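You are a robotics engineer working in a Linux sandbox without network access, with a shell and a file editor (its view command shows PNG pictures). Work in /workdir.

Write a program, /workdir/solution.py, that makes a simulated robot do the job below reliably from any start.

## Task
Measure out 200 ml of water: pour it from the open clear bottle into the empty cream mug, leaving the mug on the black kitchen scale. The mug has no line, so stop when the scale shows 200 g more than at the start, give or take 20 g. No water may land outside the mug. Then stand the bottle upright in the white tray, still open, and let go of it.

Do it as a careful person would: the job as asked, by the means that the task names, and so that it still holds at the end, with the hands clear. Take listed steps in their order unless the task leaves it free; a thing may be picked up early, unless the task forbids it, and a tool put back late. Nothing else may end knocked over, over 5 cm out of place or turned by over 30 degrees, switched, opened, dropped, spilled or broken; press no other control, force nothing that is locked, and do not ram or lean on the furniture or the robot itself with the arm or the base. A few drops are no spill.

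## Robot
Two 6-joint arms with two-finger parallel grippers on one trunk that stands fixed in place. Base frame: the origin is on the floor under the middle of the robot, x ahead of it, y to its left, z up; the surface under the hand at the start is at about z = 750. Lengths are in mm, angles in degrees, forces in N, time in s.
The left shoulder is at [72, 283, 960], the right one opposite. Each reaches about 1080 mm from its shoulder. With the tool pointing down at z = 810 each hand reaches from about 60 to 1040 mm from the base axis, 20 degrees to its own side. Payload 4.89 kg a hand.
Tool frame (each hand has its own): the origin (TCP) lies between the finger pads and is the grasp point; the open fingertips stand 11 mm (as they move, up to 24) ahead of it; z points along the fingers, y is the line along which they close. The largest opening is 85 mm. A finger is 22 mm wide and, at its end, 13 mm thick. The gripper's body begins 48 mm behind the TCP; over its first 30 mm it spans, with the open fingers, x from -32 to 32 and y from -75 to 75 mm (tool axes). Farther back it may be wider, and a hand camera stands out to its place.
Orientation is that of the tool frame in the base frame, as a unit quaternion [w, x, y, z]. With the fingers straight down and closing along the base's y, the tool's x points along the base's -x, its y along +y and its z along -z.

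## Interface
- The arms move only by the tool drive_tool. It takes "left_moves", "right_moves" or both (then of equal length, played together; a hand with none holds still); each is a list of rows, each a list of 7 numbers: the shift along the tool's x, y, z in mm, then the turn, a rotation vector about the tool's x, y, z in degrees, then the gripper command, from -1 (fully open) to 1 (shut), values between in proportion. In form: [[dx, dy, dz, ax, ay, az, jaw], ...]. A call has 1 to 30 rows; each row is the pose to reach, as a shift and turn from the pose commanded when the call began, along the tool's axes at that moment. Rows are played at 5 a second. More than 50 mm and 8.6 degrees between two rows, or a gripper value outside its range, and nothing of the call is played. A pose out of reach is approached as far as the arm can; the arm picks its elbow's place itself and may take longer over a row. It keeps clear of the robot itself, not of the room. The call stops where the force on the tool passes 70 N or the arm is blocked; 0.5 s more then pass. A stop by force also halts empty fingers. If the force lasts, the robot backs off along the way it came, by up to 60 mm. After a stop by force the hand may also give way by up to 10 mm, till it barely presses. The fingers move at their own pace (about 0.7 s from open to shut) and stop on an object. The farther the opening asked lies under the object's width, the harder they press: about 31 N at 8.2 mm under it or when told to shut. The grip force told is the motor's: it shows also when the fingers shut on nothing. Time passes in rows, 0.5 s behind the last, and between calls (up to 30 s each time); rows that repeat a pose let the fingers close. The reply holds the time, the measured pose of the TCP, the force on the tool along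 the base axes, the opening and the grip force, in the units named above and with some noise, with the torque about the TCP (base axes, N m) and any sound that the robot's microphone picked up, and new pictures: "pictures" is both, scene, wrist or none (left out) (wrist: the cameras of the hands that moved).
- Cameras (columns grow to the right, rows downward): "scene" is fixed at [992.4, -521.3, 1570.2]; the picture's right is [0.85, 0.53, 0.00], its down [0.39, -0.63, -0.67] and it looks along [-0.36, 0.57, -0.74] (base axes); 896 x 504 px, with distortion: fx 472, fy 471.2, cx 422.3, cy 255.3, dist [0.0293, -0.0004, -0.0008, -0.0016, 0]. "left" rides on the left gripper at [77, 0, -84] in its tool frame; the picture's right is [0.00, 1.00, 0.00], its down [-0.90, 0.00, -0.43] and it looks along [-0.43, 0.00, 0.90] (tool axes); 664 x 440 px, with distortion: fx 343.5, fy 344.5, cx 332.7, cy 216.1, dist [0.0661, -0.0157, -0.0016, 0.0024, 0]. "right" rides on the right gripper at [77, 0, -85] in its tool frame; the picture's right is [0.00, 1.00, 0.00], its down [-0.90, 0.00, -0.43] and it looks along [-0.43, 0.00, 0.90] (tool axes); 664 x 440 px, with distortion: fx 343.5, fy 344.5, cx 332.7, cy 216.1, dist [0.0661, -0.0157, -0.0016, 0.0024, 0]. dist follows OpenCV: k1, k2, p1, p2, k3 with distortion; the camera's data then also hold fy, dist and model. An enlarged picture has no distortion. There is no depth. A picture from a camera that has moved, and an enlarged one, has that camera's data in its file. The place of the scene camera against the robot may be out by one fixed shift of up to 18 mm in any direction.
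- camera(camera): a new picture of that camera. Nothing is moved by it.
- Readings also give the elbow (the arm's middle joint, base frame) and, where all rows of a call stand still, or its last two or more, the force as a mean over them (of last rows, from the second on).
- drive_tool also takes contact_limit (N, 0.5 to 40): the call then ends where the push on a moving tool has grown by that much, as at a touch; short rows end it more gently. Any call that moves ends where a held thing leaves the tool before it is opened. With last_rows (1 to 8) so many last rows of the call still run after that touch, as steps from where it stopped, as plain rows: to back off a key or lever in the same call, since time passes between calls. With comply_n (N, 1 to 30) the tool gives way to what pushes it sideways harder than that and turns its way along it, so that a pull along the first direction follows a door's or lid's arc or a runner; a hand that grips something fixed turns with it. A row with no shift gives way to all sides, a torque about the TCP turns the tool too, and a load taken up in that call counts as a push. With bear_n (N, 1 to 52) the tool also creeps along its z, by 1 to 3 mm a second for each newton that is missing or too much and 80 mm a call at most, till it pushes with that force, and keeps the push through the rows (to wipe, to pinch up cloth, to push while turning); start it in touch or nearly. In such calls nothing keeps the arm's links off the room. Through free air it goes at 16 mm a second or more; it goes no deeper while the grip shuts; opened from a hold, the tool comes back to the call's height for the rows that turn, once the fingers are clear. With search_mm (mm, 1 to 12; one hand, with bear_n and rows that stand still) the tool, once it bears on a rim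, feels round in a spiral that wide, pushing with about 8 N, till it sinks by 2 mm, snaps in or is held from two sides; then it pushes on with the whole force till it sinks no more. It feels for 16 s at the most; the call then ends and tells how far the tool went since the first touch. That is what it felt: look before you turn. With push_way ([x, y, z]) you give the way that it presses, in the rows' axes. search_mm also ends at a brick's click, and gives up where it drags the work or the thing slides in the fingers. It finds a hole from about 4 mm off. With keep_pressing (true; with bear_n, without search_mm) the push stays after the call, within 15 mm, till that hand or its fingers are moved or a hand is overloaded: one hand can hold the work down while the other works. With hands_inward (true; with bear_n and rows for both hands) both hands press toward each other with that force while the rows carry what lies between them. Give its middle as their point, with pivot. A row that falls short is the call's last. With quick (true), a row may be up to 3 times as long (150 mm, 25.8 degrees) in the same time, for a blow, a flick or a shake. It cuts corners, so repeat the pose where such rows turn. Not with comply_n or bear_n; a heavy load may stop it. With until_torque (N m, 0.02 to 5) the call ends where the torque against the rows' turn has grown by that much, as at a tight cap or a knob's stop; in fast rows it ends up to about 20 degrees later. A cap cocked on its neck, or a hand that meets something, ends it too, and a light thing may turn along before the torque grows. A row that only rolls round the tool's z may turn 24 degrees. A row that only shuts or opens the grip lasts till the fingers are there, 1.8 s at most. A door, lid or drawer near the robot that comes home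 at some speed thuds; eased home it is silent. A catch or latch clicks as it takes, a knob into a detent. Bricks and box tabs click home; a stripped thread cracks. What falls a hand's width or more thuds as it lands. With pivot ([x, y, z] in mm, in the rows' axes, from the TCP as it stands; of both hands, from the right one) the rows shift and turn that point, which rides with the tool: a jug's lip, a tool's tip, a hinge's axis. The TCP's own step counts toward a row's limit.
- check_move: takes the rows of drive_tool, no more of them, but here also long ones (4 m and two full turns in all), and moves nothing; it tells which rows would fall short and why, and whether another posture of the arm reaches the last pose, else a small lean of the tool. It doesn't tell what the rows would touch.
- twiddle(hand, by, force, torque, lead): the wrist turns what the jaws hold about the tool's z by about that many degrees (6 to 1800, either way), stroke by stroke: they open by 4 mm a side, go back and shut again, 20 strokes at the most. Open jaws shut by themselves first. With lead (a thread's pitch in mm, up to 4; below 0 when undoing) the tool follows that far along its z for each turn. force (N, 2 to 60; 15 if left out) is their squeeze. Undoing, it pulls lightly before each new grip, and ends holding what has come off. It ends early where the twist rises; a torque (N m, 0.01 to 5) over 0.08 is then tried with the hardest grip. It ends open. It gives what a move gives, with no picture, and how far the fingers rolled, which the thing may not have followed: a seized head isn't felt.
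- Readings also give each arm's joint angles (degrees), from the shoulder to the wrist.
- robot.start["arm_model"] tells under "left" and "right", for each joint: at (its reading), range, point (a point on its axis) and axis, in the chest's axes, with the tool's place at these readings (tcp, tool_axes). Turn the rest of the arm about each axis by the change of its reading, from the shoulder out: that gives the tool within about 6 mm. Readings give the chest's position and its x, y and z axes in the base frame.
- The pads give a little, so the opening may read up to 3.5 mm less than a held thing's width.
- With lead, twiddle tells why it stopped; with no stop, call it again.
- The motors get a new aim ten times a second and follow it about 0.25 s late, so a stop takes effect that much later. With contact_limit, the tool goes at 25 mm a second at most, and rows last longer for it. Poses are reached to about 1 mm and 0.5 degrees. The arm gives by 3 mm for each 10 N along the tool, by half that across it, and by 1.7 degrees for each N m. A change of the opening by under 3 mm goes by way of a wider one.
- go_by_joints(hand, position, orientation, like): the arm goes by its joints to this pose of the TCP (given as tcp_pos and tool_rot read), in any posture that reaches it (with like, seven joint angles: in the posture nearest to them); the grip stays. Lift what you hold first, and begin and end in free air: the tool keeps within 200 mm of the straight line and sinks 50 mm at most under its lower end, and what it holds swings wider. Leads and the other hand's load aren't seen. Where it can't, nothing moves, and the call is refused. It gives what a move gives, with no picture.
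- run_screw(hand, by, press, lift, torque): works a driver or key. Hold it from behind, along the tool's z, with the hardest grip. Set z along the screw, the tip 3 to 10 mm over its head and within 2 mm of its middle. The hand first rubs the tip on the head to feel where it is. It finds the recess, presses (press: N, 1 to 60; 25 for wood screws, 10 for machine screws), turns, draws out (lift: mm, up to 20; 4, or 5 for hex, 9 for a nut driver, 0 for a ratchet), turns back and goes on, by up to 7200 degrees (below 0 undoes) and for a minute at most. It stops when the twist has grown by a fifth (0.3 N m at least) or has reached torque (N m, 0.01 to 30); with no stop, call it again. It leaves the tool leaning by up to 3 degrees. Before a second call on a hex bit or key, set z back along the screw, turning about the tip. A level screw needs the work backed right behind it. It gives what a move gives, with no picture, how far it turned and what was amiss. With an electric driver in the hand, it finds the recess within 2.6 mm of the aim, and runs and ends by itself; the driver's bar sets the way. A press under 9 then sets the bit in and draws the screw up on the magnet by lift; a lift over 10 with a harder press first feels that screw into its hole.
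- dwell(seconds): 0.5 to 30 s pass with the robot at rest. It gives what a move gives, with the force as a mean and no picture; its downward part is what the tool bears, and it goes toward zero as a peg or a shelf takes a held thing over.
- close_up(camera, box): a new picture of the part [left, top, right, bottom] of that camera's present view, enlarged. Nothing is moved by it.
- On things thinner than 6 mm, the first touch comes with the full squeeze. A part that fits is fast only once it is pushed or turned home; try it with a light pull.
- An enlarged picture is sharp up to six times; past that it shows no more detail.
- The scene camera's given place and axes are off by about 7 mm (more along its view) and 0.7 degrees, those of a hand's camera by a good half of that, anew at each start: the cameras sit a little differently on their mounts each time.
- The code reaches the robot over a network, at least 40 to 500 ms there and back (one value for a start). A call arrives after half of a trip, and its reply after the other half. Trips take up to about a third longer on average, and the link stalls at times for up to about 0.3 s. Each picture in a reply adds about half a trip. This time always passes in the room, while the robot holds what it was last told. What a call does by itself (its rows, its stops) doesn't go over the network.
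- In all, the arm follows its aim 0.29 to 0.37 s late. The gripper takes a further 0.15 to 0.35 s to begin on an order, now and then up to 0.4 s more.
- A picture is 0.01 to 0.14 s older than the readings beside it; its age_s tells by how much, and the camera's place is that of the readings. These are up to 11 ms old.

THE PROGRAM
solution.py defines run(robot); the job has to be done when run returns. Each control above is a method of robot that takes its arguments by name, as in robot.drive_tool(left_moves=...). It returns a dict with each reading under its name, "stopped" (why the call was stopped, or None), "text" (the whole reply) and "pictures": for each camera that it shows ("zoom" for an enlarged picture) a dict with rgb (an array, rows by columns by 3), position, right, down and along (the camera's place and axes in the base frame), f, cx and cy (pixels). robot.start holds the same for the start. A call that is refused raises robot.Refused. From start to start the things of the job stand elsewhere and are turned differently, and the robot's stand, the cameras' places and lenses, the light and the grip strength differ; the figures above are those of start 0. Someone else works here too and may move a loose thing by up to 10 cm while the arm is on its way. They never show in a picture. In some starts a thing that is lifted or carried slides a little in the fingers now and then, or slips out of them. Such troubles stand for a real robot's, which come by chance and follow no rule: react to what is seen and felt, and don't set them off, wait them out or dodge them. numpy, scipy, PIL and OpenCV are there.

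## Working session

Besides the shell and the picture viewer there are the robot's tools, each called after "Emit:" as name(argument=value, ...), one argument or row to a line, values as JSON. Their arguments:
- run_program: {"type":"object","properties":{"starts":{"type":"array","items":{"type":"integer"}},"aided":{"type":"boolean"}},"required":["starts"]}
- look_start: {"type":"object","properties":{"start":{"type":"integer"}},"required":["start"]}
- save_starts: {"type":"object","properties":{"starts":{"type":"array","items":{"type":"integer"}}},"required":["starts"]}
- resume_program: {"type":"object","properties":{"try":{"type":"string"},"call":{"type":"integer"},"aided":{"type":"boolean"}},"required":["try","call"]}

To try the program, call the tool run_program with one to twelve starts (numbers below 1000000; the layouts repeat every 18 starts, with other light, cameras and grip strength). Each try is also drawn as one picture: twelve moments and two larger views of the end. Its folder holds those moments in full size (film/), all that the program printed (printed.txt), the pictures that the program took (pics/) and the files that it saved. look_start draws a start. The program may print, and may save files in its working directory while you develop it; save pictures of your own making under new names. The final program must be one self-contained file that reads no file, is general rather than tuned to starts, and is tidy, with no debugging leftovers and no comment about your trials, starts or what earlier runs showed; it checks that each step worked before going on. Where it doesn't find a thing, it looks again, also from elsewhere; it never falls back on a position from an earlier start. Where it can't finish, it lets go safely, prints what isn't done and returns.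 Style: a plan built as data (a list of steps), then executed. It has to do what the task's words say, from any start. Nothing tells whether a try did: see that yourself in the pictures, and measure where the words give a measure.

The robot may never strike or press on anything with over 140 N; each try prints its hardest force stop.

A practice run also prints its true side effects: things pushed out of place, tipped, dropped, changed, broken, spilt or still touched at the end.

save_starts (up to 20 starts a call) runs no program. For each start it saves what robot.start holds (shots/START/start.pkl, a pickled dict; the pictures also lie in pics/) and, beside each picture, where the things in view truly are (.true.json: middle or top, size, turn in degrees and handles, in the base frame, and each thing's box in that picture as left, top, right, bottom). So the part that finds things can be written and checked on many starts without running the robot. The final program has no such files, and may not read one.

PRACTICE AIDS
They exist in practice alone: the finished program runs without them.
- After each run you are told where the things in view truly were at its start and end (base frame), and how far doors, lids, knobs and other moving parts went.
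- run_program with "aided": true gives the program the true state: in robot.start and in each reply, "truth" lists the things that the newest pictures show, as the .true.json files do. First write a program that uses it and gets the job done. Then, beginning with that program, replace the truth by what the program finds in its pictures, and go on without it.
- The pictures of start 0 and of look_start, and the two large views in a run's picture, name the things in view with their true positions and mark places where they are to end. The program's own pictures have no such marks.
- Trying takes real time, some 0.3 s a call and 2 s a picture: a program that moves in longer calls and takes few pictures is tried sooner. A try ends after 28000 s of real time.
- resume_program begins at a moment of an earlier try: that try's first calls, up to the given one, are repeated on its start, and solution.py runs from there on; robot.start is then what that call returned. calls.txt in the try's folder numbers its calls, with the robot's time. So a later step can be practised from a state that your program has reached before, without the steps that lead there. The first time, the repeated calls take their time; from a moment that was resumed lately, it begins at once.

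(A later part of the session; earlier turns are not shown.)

Emit:
run_program(
  starts=[300,301,302,303,304,305,306,307,308,309,310,311],
)

```text
start 300: the program ran to its end; ended at 143 s after 91 calls; force stops 0; side effects: none; picture: runs/017_start300/film.png
truly, at the start (base frame, mm): water bottle middle [792.0, -51.0, 856.0], turned 157.0 degrees; mug middle [828.0, 182.0, 815.0], turned -90.0 degrees; piece tray middle [821.0, -279.0, 761.0], turned 20.0 degrees; kitchen scale tare button middle [724.0, 145.0, 769.0], slid to -0.0 (shut 0.0, open 2.0); kitchen scale middle [810.0, 200.0, 759.0], turned -90.0 degrees
truly, at the end (base frame, mm): water bottle middle [815.0, -275.0, 860.0], turned 143.0 degrees; mug middle [828.0, 182.0, 815.0], turned -90.0 degrees; piece tray middle [821.0, -279.0, 761.0], turned 20.0 degrees; kitchen scale middle [810.0, 200.0, 759.0], turned -90.0 degrees; kitchen scale tare button middle [724.0, 145.0, 769.0], slid to -0.0 (shut 0.0, open 2.0); camera shutter middle [1073.0, 191.0, 1225.0], slid to 22.0 (shut 0.0, open 22.0); top brick middle [1025.0, 214.0, 787.0], turned -92.0 degrees; middle brick middle [1025.0, 214.0, 777.0], turned -92.0 degrees; lower brick middle [1025.0, 214.0, 768.0], turned -92.0 degrees; block middle [1017.0, 214.0, 758.0], turned -92.0 degrees; disc middle [1028.0, 274.0, 756.0], turned -40.0 degrees; foot brick middle [1033.0, 214.0, 758.0], turned -92.0 degrees; level dial middle [1047.0, -240.0, 788.0], turned to 0.0 degrees (shut 0.0, open 70.0); save key middle [1049.0, -196.0, 781.0], slid to -0.0 (shut 0.0, open 2.0); new key middle [1049.0, -162.0, 781.0], slid to -0.0 (shut 0.0, open 2.0); disc middle [1089.0, 211.0, 756.0], turned 60.0 degrees
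truly, parts that move: kitchen scale tare button slides from 0 (shut) to 2 (open) mm: -0 at the start, -0 to -0 on the way, -0 at the end; camera shutter slides from 0 (shut) to 22 (open) mm: 22 at the start, 22 to 22 on the way, 22 at the end; read key slides from 0 (shut) to 2 (open) mm: -0 at the start, -0 to -0 on the way, -0 at the end; hint key slides from 0 (shut) to 2 (open) mm: -0 at the start, -0 to -0 on the way, -0 at the end; new key slides from 0 (shut) to 2 (open) mm: -0 at the start, -0 to -0 on the way, -0 at the end; save key slides from 0 (shut) to 2 (open) mm: -0 at the start, -0 to -0 on the way, -0 at the end; level dial turns from 0 (shut) to 70 (open) degrees: 0 at the start, 0 to 0 on the way, 0 at the end
find the mug, the tray and the bottle: done
note what the scale shows: 300 g
take the bottle: done
pour the water into the mug: 195 g
stand the bottle in the tray: done
check the amount: 195 g

start 301: the program ran to its end; ended at 134 s after 91 calls; force stops 0; side effects: none; picture: runs/017_start301/film.png
truly, at the start (base frame, mm): water bottle middle [764.0, -11.0, 856.0], turned -122.0 degrees; mug middle [828.0, 182.0, 815.0], turned -90.0 degrees; piece tray middle [815.0, -315.0, 761.0], turned 120.0 degrees
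truly, at the end (base frame, mm): water bottle middle [813.0, -308.0, 860.0], turned -135.0 degrees; mug middle [828.0, 182.0, 815.0], turned -90.0 degrees; piece tray middle [815.0, -315.0, 761.0], turned 120.0 degrees; kitchen scale middle [810.0, 200.0, 759.0], turned -90.0 degrees; kitchen scale tare button middle [724.0, 145.0, 769.0], slid to -0.0 (shut 0.0, open 2.0); camera shutter middle [1073.0, 191.0, 1225.0], slid to 22.0 (shut 0.0, open 22.0); top brick middle [1025.0, 214.0, 787.0], turned -92.0 degrees; middle brick middle [1025.0, 214.0, 777.0], turned -92.0 degrees; lower brick middle [1025.0, 214.0, 768.0], turned -92.0 degrees; block middle [1017.0, 214.0, 758.0], turned -92.0 degrees; disc middle [1028.0, 273.0, 756.0], turned -40.0 degrees; foot brick middle [1033.0, 213.0, 758.0], turned -92.0 degrees; level dial middle [1047.0, -240.0, 788.0], turned to 0.0 degrees (shut 0.0, open 70.0); disc middle [1089.0, 210.0, 756.0], turned 60.0 degrees; save key middle [1049.0, -196.0, 781.0], slid to -0.0 (shut 0.0, open 2.0)
truly, parts that move: camera shutter slides from 0 (shut) to 22 (open) mm: 22 at the start, 22 to 22 on the way, 22 at the end; kitchen scale tare button slides from 0 (shut) to 2 (open) mm: -0 at the start, -0 to -0 on the way, -0 at the end; read key slides from 0 (shut) to 2 (open) mm: -0 at the start, -0 to -0 on the way, -0 at the end; hint key slides from 0 (shut) to 2 (open) mm: -0 at the start, -0 to -0 on the way, -0 at the end; new key slides from 0 (shut) to 2 (open) mm: -0 at the start, -0 to -0 on the way, -0 at the end; save key slides from 0 (shut) to 2 (open) mm: -0 at the start, -0 to -0 on the way, -0 at the end; level dial turns from 0 (shut) to 70 (open) degrees: 0 at the start, 0 to 0 on the way, 0 at the end
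find the mug, the tray and the bottle: done
note what the scale shows: 300 g
take the bottle: done
pour the water into the mug: 198 g
stand the bottle in the tray: done
check the amount: 198 g

start 302: the program ran to its end; ended at 154 s after 90 calls; force stops 0; side effects: none; picture: runs/017_start302/film.png
truly, at the start (base frame, mm): water bottle middle [898.0, 30.0, 856.0], turned -163.0 degrees; mug middle [828.0, 232.0, 815.0], turned -90.0 degrees; piece tray middle [895.0, -203.0, 761.0], turned 8.0 degrees
truly, at the end (base frame, mm): water bottle middle [885.0, -191.0, 860.0], turned -168.0 degrees; mug middle [828.0, 232.0, 815.0], turned -90.0 degrees; piece tray middle [895.0, -203.0, 761.0], turned 8.0 degrees; kitchen scale middle [810.0, 250.0, 759.0], turned -90.0 degrees; lid middle [850.0, 450.0, 756.0], turned -90.0 degrees; kitchen scale tare button middle [724.0, 195.0, 769.0], slid to -0.0 (shut 0.0, open 2.0); level dial middle [1047.0, -190.0, 788.0], turned to 0.0 degrees (shut 0.0, open 70.0); camera shutter middle [1073.0, 241.0, 1225.0], slid to 22.0 (shut 0.0, open 22.0); save key middle [1049.0, -146.0, 781.0], slid to -0.0 (shut 0.0, open 2.0); top brick middle [1025.0, 264.0, 787.0], turned -92.0 degrees; new key middle [1049.0, -112.0, 781.0], slid to -0.0 (shut 0.0, open 2.0); middle brick middle [1025.0, 264.0, 777.0], turned -92.0 degrees; key box middle [1045.0, -120.0, 765.0], turned -90.0 degrees; hint key middle [1049.0, -78.0, 781.0], slid to -0.0 (shut 0.0, open 2.0); lower brick middle [1025.0, 264.0, 768.0], turned -92.0 degrees; block middle [1017.0, 264.0, 758.0], turned -92.0 degrees
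truly, parts that move: camera shutter slides from 0 (shut) to 22 (open) mm: 22 at the start, 22 to 22 on the way, 22 at the end; kitchen scale tare button slides from 0 (shut) to 2 (open) mm: -0 at the start, -0 to -0 on the way, -0 at the end; read key slides from 0 (shut) to 2 (open) mm: -0 at the start, -0 to -0 on the way, -0 at the end; hint key slides from 0 (shut) to 2 (open) mm: -0 at the start, -0 to -0 on the way, -0 at the end; new key slides from 0 (shut) to 2 (open) mm: -0 at the start, -0 to -0 on the way, -0 at the end; save key slides from 0 (shut) to 2 (open) mm: -0 at the start, -0 to -0 on the way, -0 at the end; level dial turns from 0 (shut) to 70 (open) degrees: 0 at the start, 0 to 0 on the way, 0 at the end
find the mug, the tray and the bottle: done
note what the scale shows: 300 g
take the bottle: done
pour the water into the mug: 202 g
stand the bottle in the tray: done
check the amount: 202 g

start 303: the program ran to its end; ended at 169 s after 109 calls; force stops 0; side effects: none; picture: runs/017_start303/film.png
truly, at the start (base frame, mm): water bottle middle [763.0, 31.0, 856.0], turned -131.0 degrees; mug middle [828.0, 182.0, 815.0], turned -90.0 degrees; piece tray middle [841.0, -191.0, 761.0], turned -17.0 degrees; lid middle [850.0, 400.0, 756.0], turned -90.0 degrees; kitchen scale tare button middle [724.0, 145.0, 769.0], slid to -0.0 (shut 0.0, open 2.0); kitchen scale middle [810.0, 200.0, 759.0], turned -90.0 degrees
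truly, at the end (base frame, mm): water bottle middle [832.0, -188.0, 860.0], turned -149.0 degrees; mug middle [828.0, 182.0, 815.0], turned -90.0 degrees; piece tray middle [841.0, -191.0, 761.0], turned -17.0 degrees; kitchen scale middle [810.0, 200.0, 759.0], turned -90.0 degrees; lid middle [850.0, 400.0, 756.0], turned -90.0 degrees; kitchen scale tare button middle [724.0, 145.0, 769.0], slid to -0.0 (shut 0.0, open 2.0); camera shutter middle [1073.0, 191.0, 1225.0], slid to 22.0 (shut 0.0, open 22.0); top brick middle [1025.0, 214.0, 787.0], turned -92.0 degrees; middle brick middle [1025.0, 214.0, 777.0], turned -92.0 degrees; lower brick middle [1025.0, 214.0, 768.0], turned -92.0 degrees; block middle [1017.0, 214.0, 758.0], turned -92.0 degrees; disc middle [1028.0, 273.0, 756.0], turned -40.0 degrees; foot brick middle [1033.0, 213.0, 758.0], turned -92.0 degrees; level dial middle [1047.0, -240.0, 788.0], turned to 0.0 degrees (shut 0.0, open 70.0); save key middle [1049.0, -196.0, 781.0], slid to -0.0 (shut 0.0, open 2.0); new key middle [1049.0, -162.0, 781.0], slid to -0.0 (shut 0.0, open 2.0)
truly, parts that move: kitchen scale tare button slides from 0 (shut) to 2 (open) mm: -0 at the start, -0 to -0 on the way, -0 at the end; camera shutter slides from 0 (shut) to 22 (open) mm: 22 at the start, 22 to 22 on the way, 22 at the end; read key slides from 0 (shut) to 2 (open) mm: -0 at the start, -0 to -0 on the way, -0 at the end; hint key slides from 0 (shut) to 2 (open) mm: -0 at the start, -0 to -0 on the way, -0 at the end; new key slides from 0 (shut) to 2 (open) mm: -0 at the start, -0 to -0 on the way, -0 at the end; save key slides from 0 (shut) to 2 (open) mm: -0 at the start, -0 to -0 on the way, -0 at the end; level dial turns from 0 (shut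) to 70 (open) degrees: 0 at the start, 0 to 0 on the way, 0 at the end
find the mug, the tray and the bottle: done
note what the scale shows: 300 g
take the bottle: the bottle has slid 25 mm in the fingers
take the bottle: done
pour the water into the mug: 198 g
stand the bottle in the tray: done
check the amount: 198 g

start 304: the program ran to its end; ended at 126 s after 89 calls; force stops 0; side effects: none; picture: runs/017_start304/film.png
truly, at the start (base frame, mm): water bottle middle [837.0, 11.0, 856.0], turned 7.0 degrees; mug middle [878.0, 182.0, 815.0], turned -90.0 degrees; piece tray middle [834.0, -143.0, 761.0], turned -91.0 degrees
truly, at the end (base frame, mm): water bottle middle [830.0, -136.0, 860.0], turned -5.0 degrees; mug middle [878.0, 182.0, 815.0], turned -90.0 degrees; piece tray middle [834.0, -143.0, 761.0], turned -91.0 degrees; kitchen scale middle [860.0, 200.0, 759.0], turned -90.0 degrees; lid middle [900.0, 400.0, 756.0], turned -90.0 degrees; kitchen scale tare button middle [774.0, 145.0, 769.0], slid to -0.0 (shut 0.0, open 2.0); camera shutter middle [1123.0, 191.0, 1225.0], slid to 22.0 (shut 0.0, open 22.0); top brick middle [1075.0, 214.0, 787.0], turned -92.0 degrees; middle brick middle [1075.0, 214.0, 777.0], turned -92.0 degrees; lower brick middle [1075.0, 214.0, 768.0], turned -92.0 degrees; disc middle [1078.0, 273.0, 756.0], turned -40.0 degrees; block middle [1067.0, 214.0, 758.0], turned -92.0 degrees; foot brick middle [1083.0, 213.0, 758.0], turned -92.0 degrees; disc middle [1139.0, 210.0, 756.0], turned 60.0 degrees
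truly, parts that move: kitchen scale tare button slides from 0 (shut) to 2 (open) mm: -0 at the start, -0 to -0 on the way, -0 at the end; camera shutter slides from 0 (shut) to 22 (open) mm: 22 at the start, 22 to 22 on the way, 22 at the end; read key slides from 0 (shut) to 2 (open) mm: -0 at the start, -0 to -0 on the way, -0 at the end; hint key slides from 0 (shut) to 2 (open) mm: -0 at the start, -0 to -0 on the way, -0 at the end; new key slides from 0 (shut) to 2 (open) mm: -0 at the start, -0 to -0 on the way, -0 at the end; save key slides from 0 (shut) to 2 (open) mm: -0 at the start, -0 to -0 on the way, -0 at the end; level dial turns from 0 (shut) to 70 (open) degrees: 0 at the start, 0 to 0 on the way, 0 at the end
find the mug, the tray and the bottle: done
note what the scale shows: 300 g
take the bottle: done
pour the water into the mug: 198 g
stand the bottle in the tray: done
check the amount: 198 g

start 305: the program ran to its end; ended at 146 s after 93 calls; force stops 0; side effects: none; picture: runs/017_start305/film.png
truly, at the start (base frame, mm): water bottle middle [888.0, 8.0, 856.0], turned -30.0 degrees; mug middle [828.0, 132.0, 815.0], turned -90.0 degrees; piece tray middle [809.0, -335.0, 761.0], turned -44.0 degrees; kitchen scale tare button middle [724.0, 95.0, 769.0], slid to -0.0 (shut 0.0, open 2.0)
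truly, at the end (base frame, mm): water bottle middle [807.0, -332.0, 860.0], turned -57.0 degrees; mug middle [828.0, 132.0, 815.0], turned -90.0 degrees; piece tray middle [809.0, -335.0, 761.0], turned -44.0 degrees; kitchen scale middle [810.0, 150.0, 759.0], turned -90.0 degrees; lid middle [850.0, 350.0, 756.0], turned -90.0 degrees; kitchen scale tare button middle [724.0, 95.0, 769.0], slid to -0.0 (shut 0.0, open 2.0); camera shutter middle [1073.0, 141.0, 1225.0], slid to 22.0 (shut 0.0, open 22.0); top brick middle [1025.0, 164.0, 787.0], turned -92.0 degrees; middle brick middle [1025.0, 164.0, 777.0], turned -92.0 degrees; lower brick middle [1025.0, 164.0, 768.0], turned -92.0 degrees; disc middle [1028.0, 223.0, 756.0], turned -40.0 degrees; block middle [1017.0, 164.0, 758.0], turned -92.0 degrees; foot brick middle [1033.0, 163.0, 758.0], turned -92.0 degrees; level dial middle [1047.0, -290.0, 788.0], turned to 0.0 degrees (shut 0.0, open 70.0); disc middle [1089.0, 160.0, 756.0], turned 60.0 degrees; save key middle [1049.0, -246.0, 781.0], slid to -0.0 (shut 0.0, open 2.0)
truly, parts that move: kitchen scale tare button slides from 0 (shut) to 2 (open) mm: -0 at the start, -0 to -0 on the way, -0 at the end; camera shutter slides from 0 (shut) to 22 (open) mm: 22 at the start, 22 to 22 on the way, 22 at the end; read key slides from 0 (shut) to 2 (open) mm: -0 at the start, -0 to -0 on the way, -0 at the end; hint key slides from 0 (shut) to 2 (open) mm: -0 at the start, -0 to -0 on the way, -0 at the end; new key slides from 0 (shut) to 2 (open) mm: -0 at the start, -0 to -0 on the way, -0 at the end; save key slides from 0 (shut) to 2 (open) mm: -0 at the start, -0 to -0 on the way, -0 at the end; level dial turns from 0 (shut) to 70 (open) degrees: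 0 at the start, 0 to 0 on the way, 0 at the end
find the mug, the tray and the bottle: done
note what the scale shows: 300 g
take the bottle: done
pour the water into the mug: 198 g
stand the bottle in the tray: done
check the amount: 198 g

start 306: the program ran to its end; ended at 158 s after 93 calls; force stops 0; side effects: none; picture: runs/017_start306/film.png
truly, at the start (base frame, mm): water bottle middle [652.0, -17.0, 856.0], turned 79.0 degrees; mug middle [778.0, 232.0, 815.0], turned -90.0 degrees; piece tray middle [826.0, -124.0, 761.0], turned -171.0 degrees; kitchen scale tare button middle [674.0, 195.0, 769.0], slid to -0.0 (shut 0.0, open 2.0); kitchen scale middle [760.0, 250.0, 759.0], turned -90.0 degrees; lid middle [800.0, 450.0, 756.0], turned -90.0 degrees; camera shutter middle [1023.0, 241.0, 1225.0], slid to 22.0 (shut 0.0, open 22.0)
truly, at the end (base frame, mm): water bottle middle [826.0, -121.0, 860.0], turned 61.0 degrees; mug middle [778.0, 232.0, 815.0], turned -90.0 degrees; piece tray middle [826.0, -124.0, 761.0], turned -171.0 degrees; kitchen scale middle [760.0, 250.0, 759.0], turned -90.0 degrees; lid middle [800.0, 450.0, 756.0], turned -90.0 degrees; kitchen scale tare button middle [674.0, 195.0, 769.0], slid to -0.0 (shut 0.0, open 2.0); camera shutter middle [1023.0, 241.0, 1225.0], slid to 22.0 (shut 0.0, open 22.0); level dial middle [997.0, -190.0, 788.0], turned to 0.0 degrees (shut 0.0, open 70.0); save key middle [999.0, -146.0, 781.0], slid to -0.0 (shut 0.0, open 2.0); new key middle [999.0, -112.0, 781.0], slid to -0.0 (shut 0.0, open 2.0); top brick middle [975.0, 264.0, 787.0], turned -92.0 degrees; hint key middle [999.0, -78.0, 781.0], slid to -0.0 (shut 0.0, open 2.0); key box middle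 [995.0, -120.0, 765.0], turned -90.0 degrees; middle brick middle [975.0, 264.0, 777.0], turned -92.0 degrees; read key middle [999.0, -44.0, 782.0], slid to -0.0 (shut 0.0, open 2.0); lower brick middle [975.0, 264.0, 768.0], turned -92.0 degrees
truly, parts that move: kitchen scale tare button slides from 0 (shut) to 2 (open) mm: -0 at the start, -0 to -0 on the way, -0 at the end; camera shutter slides from 0 (shut) to 22 (open) mm: 22 at the start, 22 to 22 on the way, 22 at the end; read key slides from 0 (shut) to 2 (open) mm: -0 at the start, -0 to -0 on the way, -0 at the end; hint key slides from 0 (shut) to 2 (open) mm: -0 at the start, -0 to -0 on the way, -0 at the end; new key slides from 0 (shut) to 2 (open) mm: -0 at the start, -0 to -0 on the way, -0 at the end; save key slides from 0 (shut) to 2 (open) mm: -0 at the start, -0 to -0 on the way, -0 at the end; level dial turns from 0 (shut) to 70 (open) degrees: 0 at the start, 0 to 0 on the way, 0 at the end
find the mug, the tray and the bottle: done
note what the scale shows: 300 g
take the bottle: done
pour the water into the mug: 196 g
stand the bottle in the tray: done
check the amount: 196 g

start 307: the program ran to its end; ended at 145 s after 94 calls; force stops 0; side effects: none; picture: runs/017_start307/film.png
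truly, at the start (base frame, mm): water bottle middle [896.0, -30.0, 856.0], turned 80.0 degrees; mug middle [828.0, 232.0, 815.0], turned -90.0 degrees; piece tray middle [844.0, -279.0, 761.0], turned -97.0 degrees; kitchen scale tare button middle [724.0, 195.0, 769.0], slid to -0.0 (shut 0.0, open 2.0)
truly, at the end (base frame, mm): water bottle middle [837.0, -275.0, 860.0], turned 80.0 degrees; mug middle [828.0, 232.0, 815.0], turned -90.0 degrees; piece tray middle [844.0, -279.0, 761.0], turned -97.0 degrees; kitchen scale middle [810.0, 250.0, 759.0], turned -90.0 degrees; lid middle [850.0, 450.0, 756.0], turned -90.0 degrees; kitchen scale tare button middle [724.0, 195.0, 769.0], slid to -0.0 (shut 0.0, open 2.0); camera shutter middle [1073.0, 241.0, 1225.0], slid to 22.0 (shut 0.0, open 22.0); top brick middle [1025.0, 264.0, 787.0], turned -92.0 degrees; middle brick middle [1025.0, 264.0, 777.0], turned -92.0 degrees; lower brick middle [1025.0, 264.0, 768.0], turned -92.0 degrees; block middle [1017.0, 264.0, 758.0], turned -92.0 degrees; disc middle [1028.0, 323.0, 756.0], turned -40.0 degrees; foot brick middle [1033.0, 263.0, 758.0], turned -92.0 degrees; level dial middle [1047.0, -190.0, 788.0], turned to 0.0 degrees (shut 0.0, open 70.0); save key middle [1049.0, -146.0, 781.0], slid to -0.0 (shut 0.0, open 2.0); disc middle [1089.0, 260.0, 756.0], turned 60.0 degrees
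truly, parts that move: kitchen scale tare button slides from 0 (shut) to 2 (open) mm: -0 at the start, -0 to -0 on the way, -0 at the end; camera shutter slides from 0 (shut) to 22 (open) mm: 22 at the start, 22 to 22 on the way, 22 at the end; hint key slides from 0 (shut) to 2 (open) mm: -0 at the start, -0 to -0 on the way, -0 at the end; read key slides from 0 (shut) to 2 (open) mm: -0 at the start, -0 to -0 on the way, -0 at the end; new key slides from 0 (shut) to 2 (open) mm: -0 at the start, -0 to -0 on the way, -0 at the end; save key slides from 0 (shut) to 2 (open) mm: -0 at the start, -0 to -0 on the way, -0 at the end; level dial turns from 0 (shut) to 70 (open) degrees: 0 at the start, 0 to 0 on the way, 0 at the end
find the mug, the tray and the bottle: done
note what the scale shows: 300 g
take the bottle: done
pour the water into the mug: 201 g
stand the bottle in the tray: done
check the amount: 201 g

start 308: the program ran to its end; ended at 159 s after 94 calls; force stops 0; side effects: none; picture: runs/017_start308/film.png
truly, at the start (base frame, mm): water bottle middle [760.0, 94.0, 856.0], turned 49.0 degrees; mug middle [878.0, 232.0, 815.0], turned -90.0 degrees; piece tray middle [929.0, -143.0, 761.0], turned 6.0 degrees; kitchen scale tare button middle [774.0, 195.0, 769.0], slid to -0.0 (shut 0.0, open 2.0); lid middle [900.0, 450.0, 756.0], turned -90.0 degrees; kitchen scale middle [860.0, 250.0, 759.0], turned -90.0 degrees
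truly, at the end (base frame, mm): water bottle middle [929.0, -149.0, 860.0], turned 29.0 degrees; mug middle [878.0, 232.0, 815.0], turned -90.0 degrees; piece tray middle [929.0, -143.0, 761.0], turned 6.0 degrees; kitchen scale middle [860.0, 250.0, 759.0], turned -90.0 degrees; kitchen scale tare button middle [774.0, 195.0, 769.0], slid to -0.0 (shut 0.0, open 2.0); level dial middle [1097.0, -190.0, 788.0], turned to 0.0 degrees (shut 0.0, open 70.0); camera shutter middle [1123.0, 241.0, 1225.0], slid to 22.0 (shut 0.0, open 22.0); save key middle [1099.0, -146.0, 781.0], slid to -0.0 (shut 0.0, open 2.0); new key middle [1099.0, -112.0, 781.0], slid to -0.0 (shut 0.0, open 2.0); top brick middle [1075.0, 264.0, 787.0], turned -92.0 degrees; hint key middle [1099.0, -78.0, 781.0], slid to -0.0 (shut 0.0, open 2.0); key box middle [1095.0, -120.0, 765.0], turned -90.0 degrees; middle brick middle [1075.0, 264.0, 777.0], turned -92.0 degrees; read key middle [1099.0, -44.0, 782.0], slid to -0.0 (shut 0.0, open 2.0); lower brick middle [1075.0, 264.0, 768.0], turned -92.0 degrees; disc middle [1078.0, 323.0, 756.0], turned -40.0 degrees
truly, parts that move: kitchen scale tare button slides from 0 (shut) to 2 (open) mm: -0 at the start, -0 to -0 on the way, -0 at the end; camera shutter slides from 0 (shut) to 22 (open) mm: 22 at the start, 22 to 22 on the way, 22 at the end; read key slides from 0 (shut) to 2 (open) mm: -0 at the start, -0 to -0 on the way, -0 at the end; hint key slides from 0 (shut) to 2 (open) mm: -0 at the start, -0 to -0 on the way, -0 at the end; new key slides from 0 (shut) to 2 (open) mm: -0 at the start, -0 to -0 on the way, -0 at the end; save key slides from 0 (shut) to 2 (open) mm: -0 at the start, -0 to -0 on the way, -0 at the end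; level dial turns from 0 (shut) to 70 (open) degrees: 0 at the start, 0 to 0 on the way, 0 at the end
find the mug, the tray and the bottle: done
note what the scale shows: 300 g
take the bottle: done
pour the water into the mug: 199 g
stand the bottle in the tray: done
check the amount: 199 g

start 309: the program ran to its end; ended at 146 s after 93 calls; force stops 0; side effects: none; picture: runs/017_start309/film.png
truly, at the start (base frame, mm): water bottle middle [828.0, 46.0, 856.0], turned 148.0 degrees; mug middle [878.0, 182.0, 815.0], turned -90.0 degrees; piece tray middle [825.0, -223.0, 761.0], turned -54.0 degrees
truly, at the end (base frame, mm): water bottle middle [829.0, -217.0, 860.0], turned 136.0 degrees; mug middle [878.0, 182.0, 815.0], turned -90.0 degrees; piece tray middle [825.0, -223.0, 761.0], turned -54.0 degrees; kitchen scale middle [860.0, 200.0, 759.0], turned -90.0 degrees; lid middle [900.0, 400.0, 756.0], turned -90.0 degrees; kitchen scale tare button middle [774.0, 145.0, 769.0], slid to -0.0 (shut 0.0, open 2.0); camera shutter middle [1123.0, 191.0, 1225.0], slid to 22.0 (shut 0.0, open 22.0); top brick middle [1075.0, 214.0, 787.0], turned -92.0 degrees; middle brick middle [1075.0, 214.0, 777.0], turned -92.0 degrees; lower brick middle [1075.0, 214.0, 768.0], turned -92.0 degrees; disc middle [1078.0, 274.0, 756.0], turned -40.0 degrees; block middle [1067.0, 214.0, 758.0], turned -92.0 degrees; foot brick middle [1083.0, 214.0, 758.0], turned -92.0 degrees; disc middle [1139.0, 211.0, 756.0], turned 60.0 degrees; level dial middle [1097.0, -240.0, 788.0], turned to 0.0 degrees (shut 0.0, open 70.0); save key middle [1099.0, -196.0, 781.0], slid to -0.0 (shut 0.0, open 2.0)
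truly, parts that move: kitchen scale tare button slides from 0 (shut) to 2 (open) mm: -0 at the start, -0 to -0 on the way, -0 at the end; camera shutter slides from 0 (shut) to 22 (open) mm: 22 at the start, 22 to 22 on the way, 22 at the end; read key slides from 0 (shut) to 2 (open) mm: -0 at the start, -0 to -0 on the way, -0 at the end; hint key slides from 0 (shut) to 2 (open) mm: -0 at the start, -0 to -0 on the way, -0 at the end; new key slides from 0 (shut) to 2 (open) mm: -0 at the start, -0 to -0 on the way, -0 at the end; save key slides from 0 (shut) to 2 (open) mm: -0 at the start, -0 to -0 on the way, -0 at the end; level dial turns from 0 (shut) to 70 (open) degrees: 0 at the start, 0 to 0 on the way, 0 at the end
find the mug, the tray and the bottle: done
note what the scale shows: 300 g
take the bottle: done
pour the water into the mug: 202 g
stand the bottle in the tray: done
check the amount: 202 g

start 310: the program ran to its end; ended at 145 s after 97 calls; force stops 0; side effects: none; picture: runs/017_start310/film.png
truly, at the start (base frame, mm): water bottle middle [813.0, -15.0, 856.0], turned -148.0 degrees; mug middle [878.0, 132.0, 815.0], turned -90.0 degrees; piece tray middle [867.0, -351.0, 761.0], turned -19.0 degrees; kitchen scale tare button middle [774.0, 95.0, 769.0], slid to -0.0 (shut 0.0, open 2.0)
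truly, at the end (base frame, mm): water bottle middle [863.0, -349.0, 860.0], turned -160.0 degrees; mug middle [878.0, 132.0, 815.0], turned -90.0 degrees; piece tray middle [867.0, -351.0, 761.0], turned -19.0 degrees; kitchen scale middle [860.0, 150.0, 759.0], turned -90.0 degrees; kitchen scale tare button middle [774.0, 95.0, 769.0], slid to -0.0 (shut 0.0, open 2.0); top brick middle [1075.0, 164.0, 787.0], turned -92.0 degrees; middle brick middle [1075.0, 164.0, 777.0], turned -92.0 degrees; lower brick middle [1075.0, 164.0, 768.0], turned -92.0 degrees; disc middle [1078.0, 224.0, 756.0], turned -40.0 degrees; block middle [1067.0, 164.0, 758.0], turned -92.0 degrees; foot brick middle [1083.0, 164.0, 758.0], turned -92.0 degrees; level dial middle [1097.0, -290.0, 788.0], turned to 0.0 degrees (shut 0.0, open 70.0); disc middle [1139.0, 161.0, 756.0], turned 60.0 degrees; save key middle [1099.0, -246.0, 781.0], slid to -0.0 (shut 0.0, open 2.0); new key middle [1099.0, -212.0, 781.0], slid to -0.0 (shut 0.0, open 2.0)
truly, parts that move: kitchen scale tare button slides from 0 (shut) to 2 (open) mm: -0 at the start, -0 to -0 on the way, -0 at the end; read key slides from 0 (shut) to 2 (open) mm: -0 at the start, -0 to -0 on the way, -0 at the end; hint key slides from 0 (shut) to 2 (open) mm: -0 at the start, -0 to -0 on the way, -0 at the end; new key slides from 0 (shut) to 2 (open) mm: -0 at the start, -0 to -0 on the way, -0 at the end; save key slides from 0 (shut) to 2 (open) mm: -0 at the start, -0 to -0 on the way, -0 at the end; level dial turns from 0 (shut) to 70 (open) degrees: 0 at the start, 0 to 0 on the way, 0 at the end
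find the mug, the tray and the bottle: done
note what the scale shows: 300 g
take the bottle: done
pour the water into the mug: 198 g
stand the bottle in the tray: done
check the amount: 198 g

start 311: the program ran to its end; ended at 136 s after 90 calls; force stops 0; side effects: none; picture: runs/017_start311/film.png
truly, at the start (base frame, mm): water bottle middle [765.0, -64.0, 856.0], turned 165.0 degrees; mug middle [778.0, 182.0, 815.0], turned -90.0 degrees; piece tray middle [760.0, -264.0, 761.0], turned 180.0 degrees; kitchen scale tare button middle [674.0, 145.0, 769.0], slid to -0.0 (shut 0.0, open 2.0); kitchen scale middle [760.0, 200.0, 759.0], turned -90.0 degrees
truly, at the end (base frame, mm): water bottle middle [760.0, -252.0, 860.0], turned 144.0 degrees; mug middle [778.0, 182.0, 815.0], turned -90.0 degrees; piece tray middle [760.0, -264.0, 761.0], turned 180.0 degrees; kitchen scale middle [760.0, 200.0, 759.0], turned -90.0 degrees; kitchen scale tare button middle [674.0, 145.0, 769.0], slid to -0.0 (shut 0.0, open 2.0); camera shutter middle [1023.0, 191.0, 1225.0], slid to 22.0 (shut 0.0, open 22.0); top brick middle [975.0, 214.0, 787.0], turned -92.0 degrees; middle brick middle [975.0, 214.0, 777.0], turned -92.0 degrees; lower brick middle [975.0, 214.0, 768.0], turned -92.0 degrees; disc middle [978.0, 274.0, 756.0], turned -40.0 degrees; block middle [967.0, 214.0, 758.0], turned -92.0 degrees; foot brick middle [983.0, 213.0, 758.0], turned -92.0 degrees; level dial middle [997.0, -240.0, 788.0], turned to 0.0 degrees (shut 0.0, open 70.0); save key middle [999.0, -196.0, 781.0], slid to -0.0 (shut 0.0, open 2.0); new key middle [999.0, -162.0, 781.0], slid to -0.0 (shut 0.0, open 2.0); disc middle [1039.0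, 210.0, 756.0], turned 60.0 degrees
truly, parts that move: kitchen scale tare button slides from 0 (shut) to 2 (open) mm: -0 at the start, -0 to -0 on the way, -0 at the end; camera shutter slides from 0 (shut) to 22 (open) mm: 22 at the start, 22 to 22 on the way, 22 at the end; read key slides from 0 (shut) to 2 (open) mm: -0 at the start, -0 to -0 on the way, -0 at the end; hint key slides from 0 (shut) to 2 (open) mm: -0 at the start, -0 to -0 on the way, -0 at the end; new key slides from 0 (shut) to 2 (open) mm: -0 at the start, -0 to -0 on the way, -0 at the end; save key slides from 0 (shut) to 2 (open) mm: -0 at the start, -0 to -0 on the way, -0 at the end; level dial turns from 0 (shut) to 70 (open) degrees: 0 at the start, 0 to 0 on the way, 0 at the end
find the mug, the tray and the bottle: done
note what the scale shows: 300 g
take the bottle: done
pour the water into the mug: 201 g
stand the bottle in the tray: done
check the amount: 201 g
```

View /workdir/runs/017_start303/film.png

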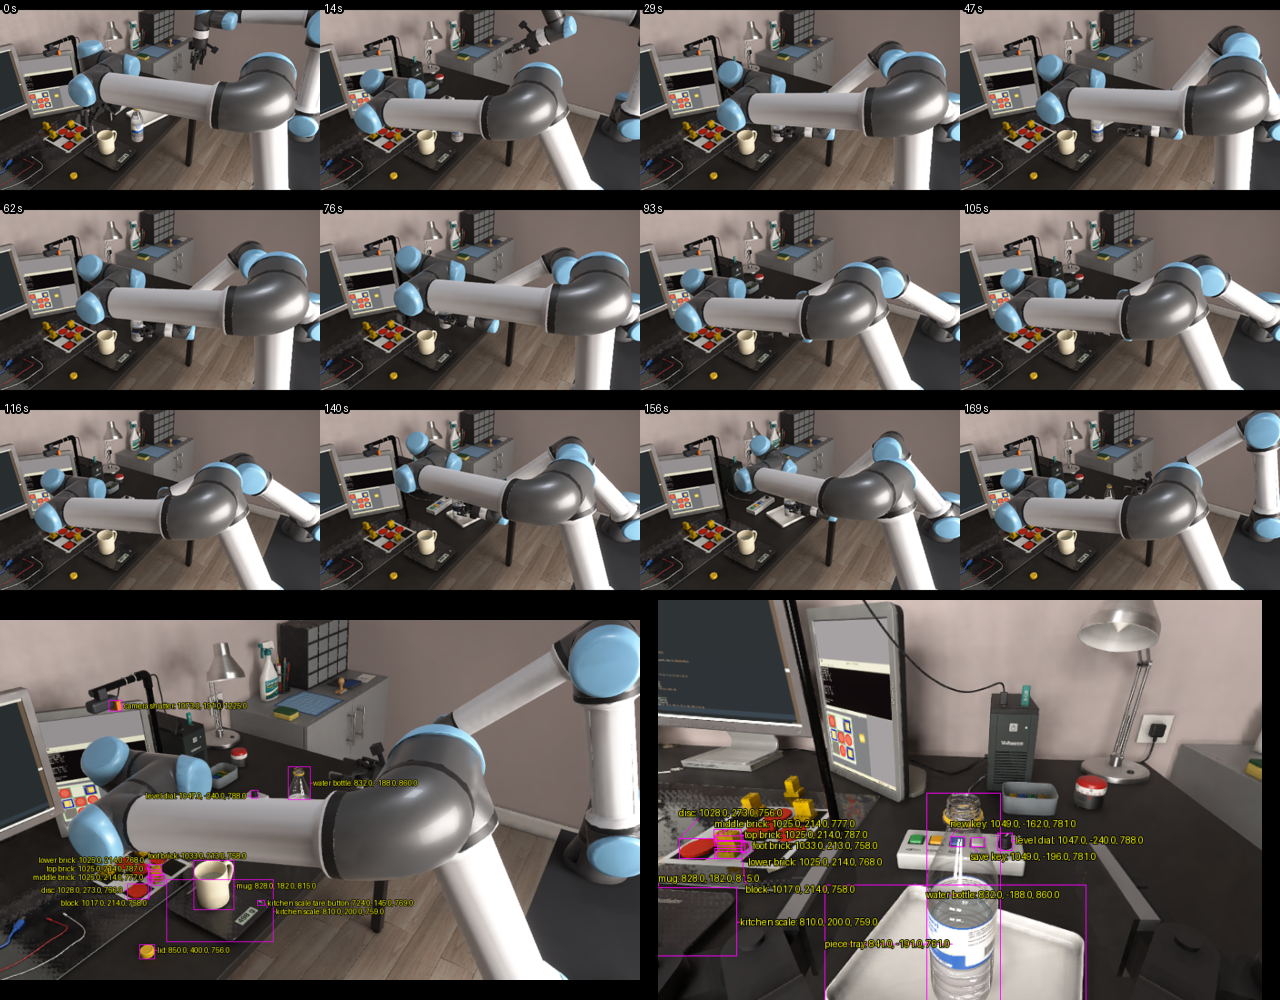

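```bash
cd /workdir && ls runs/017_start303 runs/017_start303/film && ls runs/017_start303/pics | tail -8 && cat dev/mont.py
```

```text
runs/017_start303:
calls.txt
film
film.png
pics
printed.txt
solution.py

runs/017_start303/film:
00_0s.png
01_14s.png
02_29s.png
03_47s.png
04_62s.png
05_76s.png
06_93s.png
07_105s.png
08_116s.png
09_140s.png
10_156s.png
11_169s.png
123_zoom.json
123_zoom.png
127_zoom.json
127_zoom.png
130_left.json
130_left.png
132_zoom.json
132_zoom.png
import sys,cv2,numpy as np
out=sys.argv[1]; cols=int(sys.argv[2]); W=int(sys.argv[3]); fs=sys.argv[4:]
ims=[]
for f in fs:
    im=cv2.imread(f); H=int(W*440/664)
    s=min(W/im.shape[1],H/im.shape[0]); im=cv2.resize(im,None,fx=s,fy=s,interpolation=cv2.INTER_AREA)
    c=np.zeros((H,W,3),np.uint8); c[:im.shape[0],:im.shape[1]]=im[:H,:W]
    cv2.putText(c,'/'.join(f.split('/')[-3:])[-34:],(3,12),0,.4,(0,255,255),1); ims.append(c)
while len(ims)%cols: ims.append(np.zeros_like(ims[0]))
cv2.imwrite(out,np.vstack([np.hstack(ims[i:i+cols]) for i in range(0,len(ims),cols)]))
```

```bash
cd /workdir && fs=""; for s in $(seq 300 311); do fs="$fs $(ls runs/017_start$s/pics/*.png | sort | tail -1)"; done; python dev/mont.py dev/end017.png 4 400 $fs
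```

```text
(no output)
```

View /workdir/dev/end017.png

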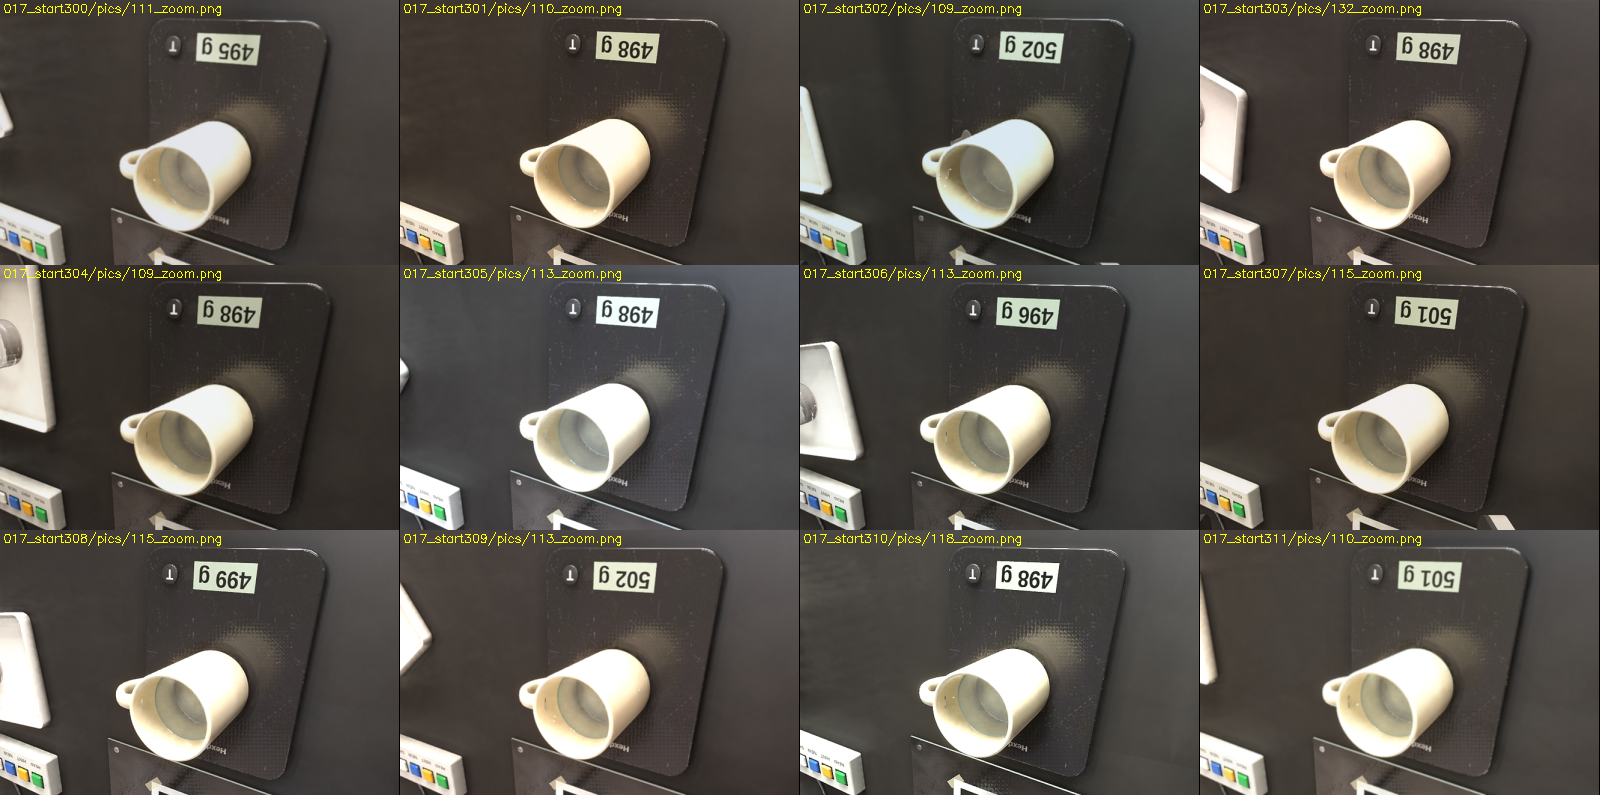

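```bash
cd /workdir && ls runs/017_start302/pics/*.png | tr '\n' ' ' ; cat runs/017_start302/calls.txt | cut -c1-160 | sed -n 25,75p; python - <<'E'
import cv2,glob
f=sorted(glob.glob('runs/017_start302/pics/*.png'))[-1]
im=cv2.imread(f); print(im.shape)
h,w=im.shape[:2]
c=im[int(.35*h):int(.8*h),int(.25*w):int(.6*w)]
cv2.imwrite('dev/c302.png',cv2.resize(c,None,fx=4,fy=4,interpolation=cv2.INTER_CUBIC))
E
```

```text
runs/017_start302/pics/000_left.png runs/017_start302/pics/000_right.png runs/017_start302/pics/000_scene.png runs/017_start302/pics/004_left.png runs/017_start302/pics/007_zoom.png runs/017_start302/pics/008_zoom.png runs/017_start302/pics/010_zoom.png runs/017_start302/pics/013_zoom.png runs/017_start302/pics/014_right.png runs/017_start302/pics/016_zoom.png runs/017_start302/pics/017_right.png runs/017_start302/pics/020_zoom.png runs/017_start302/pics/023_zoom.png runs/017_start302/pics/026_zoom.png runs/017_start302/pics/029_zoom.png runs/017_start302/pics/031_zoom.png runs/017_start302/pics/035_zoom.png runs/017_start302/pics/037_zoom.png runs/017_start302/pics/041_zoom.png runs/017_start302/pics/043_zoom.png runs/017_start302/pics/046_zoom.png runs/017_start302/pics/048_zoom.png runs/017_start302/pics/050_zoom.png runs/017_start302/pics/053_zoom.png runs/017_start302/pics/055_zoom.png runs/017_start302/pics/057_zoom.png runs/017_start302/pics/060_zoom.png runs/017_start302/pics/062_zoom.png runs/017_start302/pics/064_zoom.png runs/017_start302/pics/067_zoom.png runs/017_start302/pics/069_zoom.png runs/017_start302/pics/071_zoom.png runs/017_start302/pics/074_zoom.png runs/017_start302/pics/076_zoom.png runs/017_start302/pics/078_zoom.png runs/017_start302/pics/082_zoom.png runs/017_start302/pics/086_zoom.png runs/017_start302/pics/090_zoom.png runs/017_start302/pics/094_zoom.png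 runs/017_start302/pics/096_left.png runs/017_start302/pics/100_zoom.png runs/017_start302/pics/105_zoom.png runs/017_start302/pics/107_left.png runs/017_start302/pics/109_zoom.png 25 44.9 s close_up
26 48.5 s drive_tool
27 50.2 s drive_tool
28 50.5 s close_up
29 53.0 s drive_tool
30 53.3 s close_up
31 59.5 s drive_tool
32 61.1 s drive_tool
33 61.3 s close_up
34 63.2 s drive_tool
35 63.5 s close_up
36 65.4 s drive_tool
37 65.8 s close_up
38 67.6 s drive_tool
39 67.9 s close_up
40 69.8 s drive_tool
41 70.1 s close_up
42 72.0 s drive_tool
43 72.3 s close_up
44 74.2 s drive_tool
45 74.5 s close_up
46 76.4 s drive_tool
47 76.7 s close_up
48 78.7 s drive_tool
49 79.0 s close_up
50 80.9 s drive_tool
51 81.3 s close_up
52 83.2 s drive_tool
53 83.5 s close_up
54 85.4 s drive_tool
55 85.7 s close_up
56 87.6 s drive_tool
57 87.9 s close_up
58 89.8 s drive_tool
59 90.1 s close_up
60 92.0 s drive_tool
61 92.3 s close_up
62 94.2 s drive_tool
63 94.5 s close_up
64 96.4 s drive_tool
65 96.6 s close_up
66 100.2 s drive_tool
67 102.6 s dwell
68 102.9 s close_up
69 109.0 s drive_tool
70 111.4 s drive_tool
71 111.7 s close_up
72 118.4 s drive_tool
73 120.5 s drive_tool
74 120.8 s close_up
75 127.5 s drive_tool
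(441, 664, 3)
```

View /workdir/dev/c302.png

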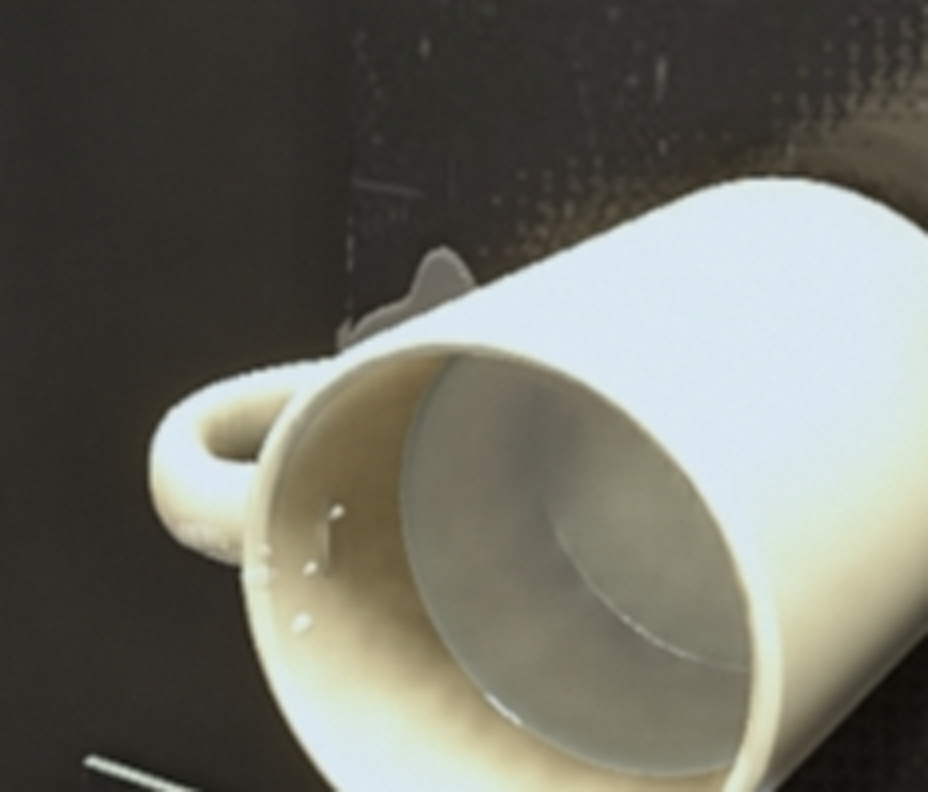

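```bash
cd /workdir && P=runs/017_start302/pics; python dev/mont.py dev/pour302.png 4 480 $P/037_zoom.png $P/041_zoom.png $P/043_zoom.png $P/046_zoom.png $P/048_zoom.png $P/050_zoom.png $P/053_zoom.png $P/055_zoom.png $P/057_zoom.png $P/060_zoom.png $P/062_zoom.png $P/064_zoom.png $P/067_zoom.png $P/069_zoom.png $P/071_zoom.png $P/074_zoom.png $P/076_zoom.png $P/078_zoom.png $P/082_zoom.png $P/109_zoom.png
```

```text
(no output)
```

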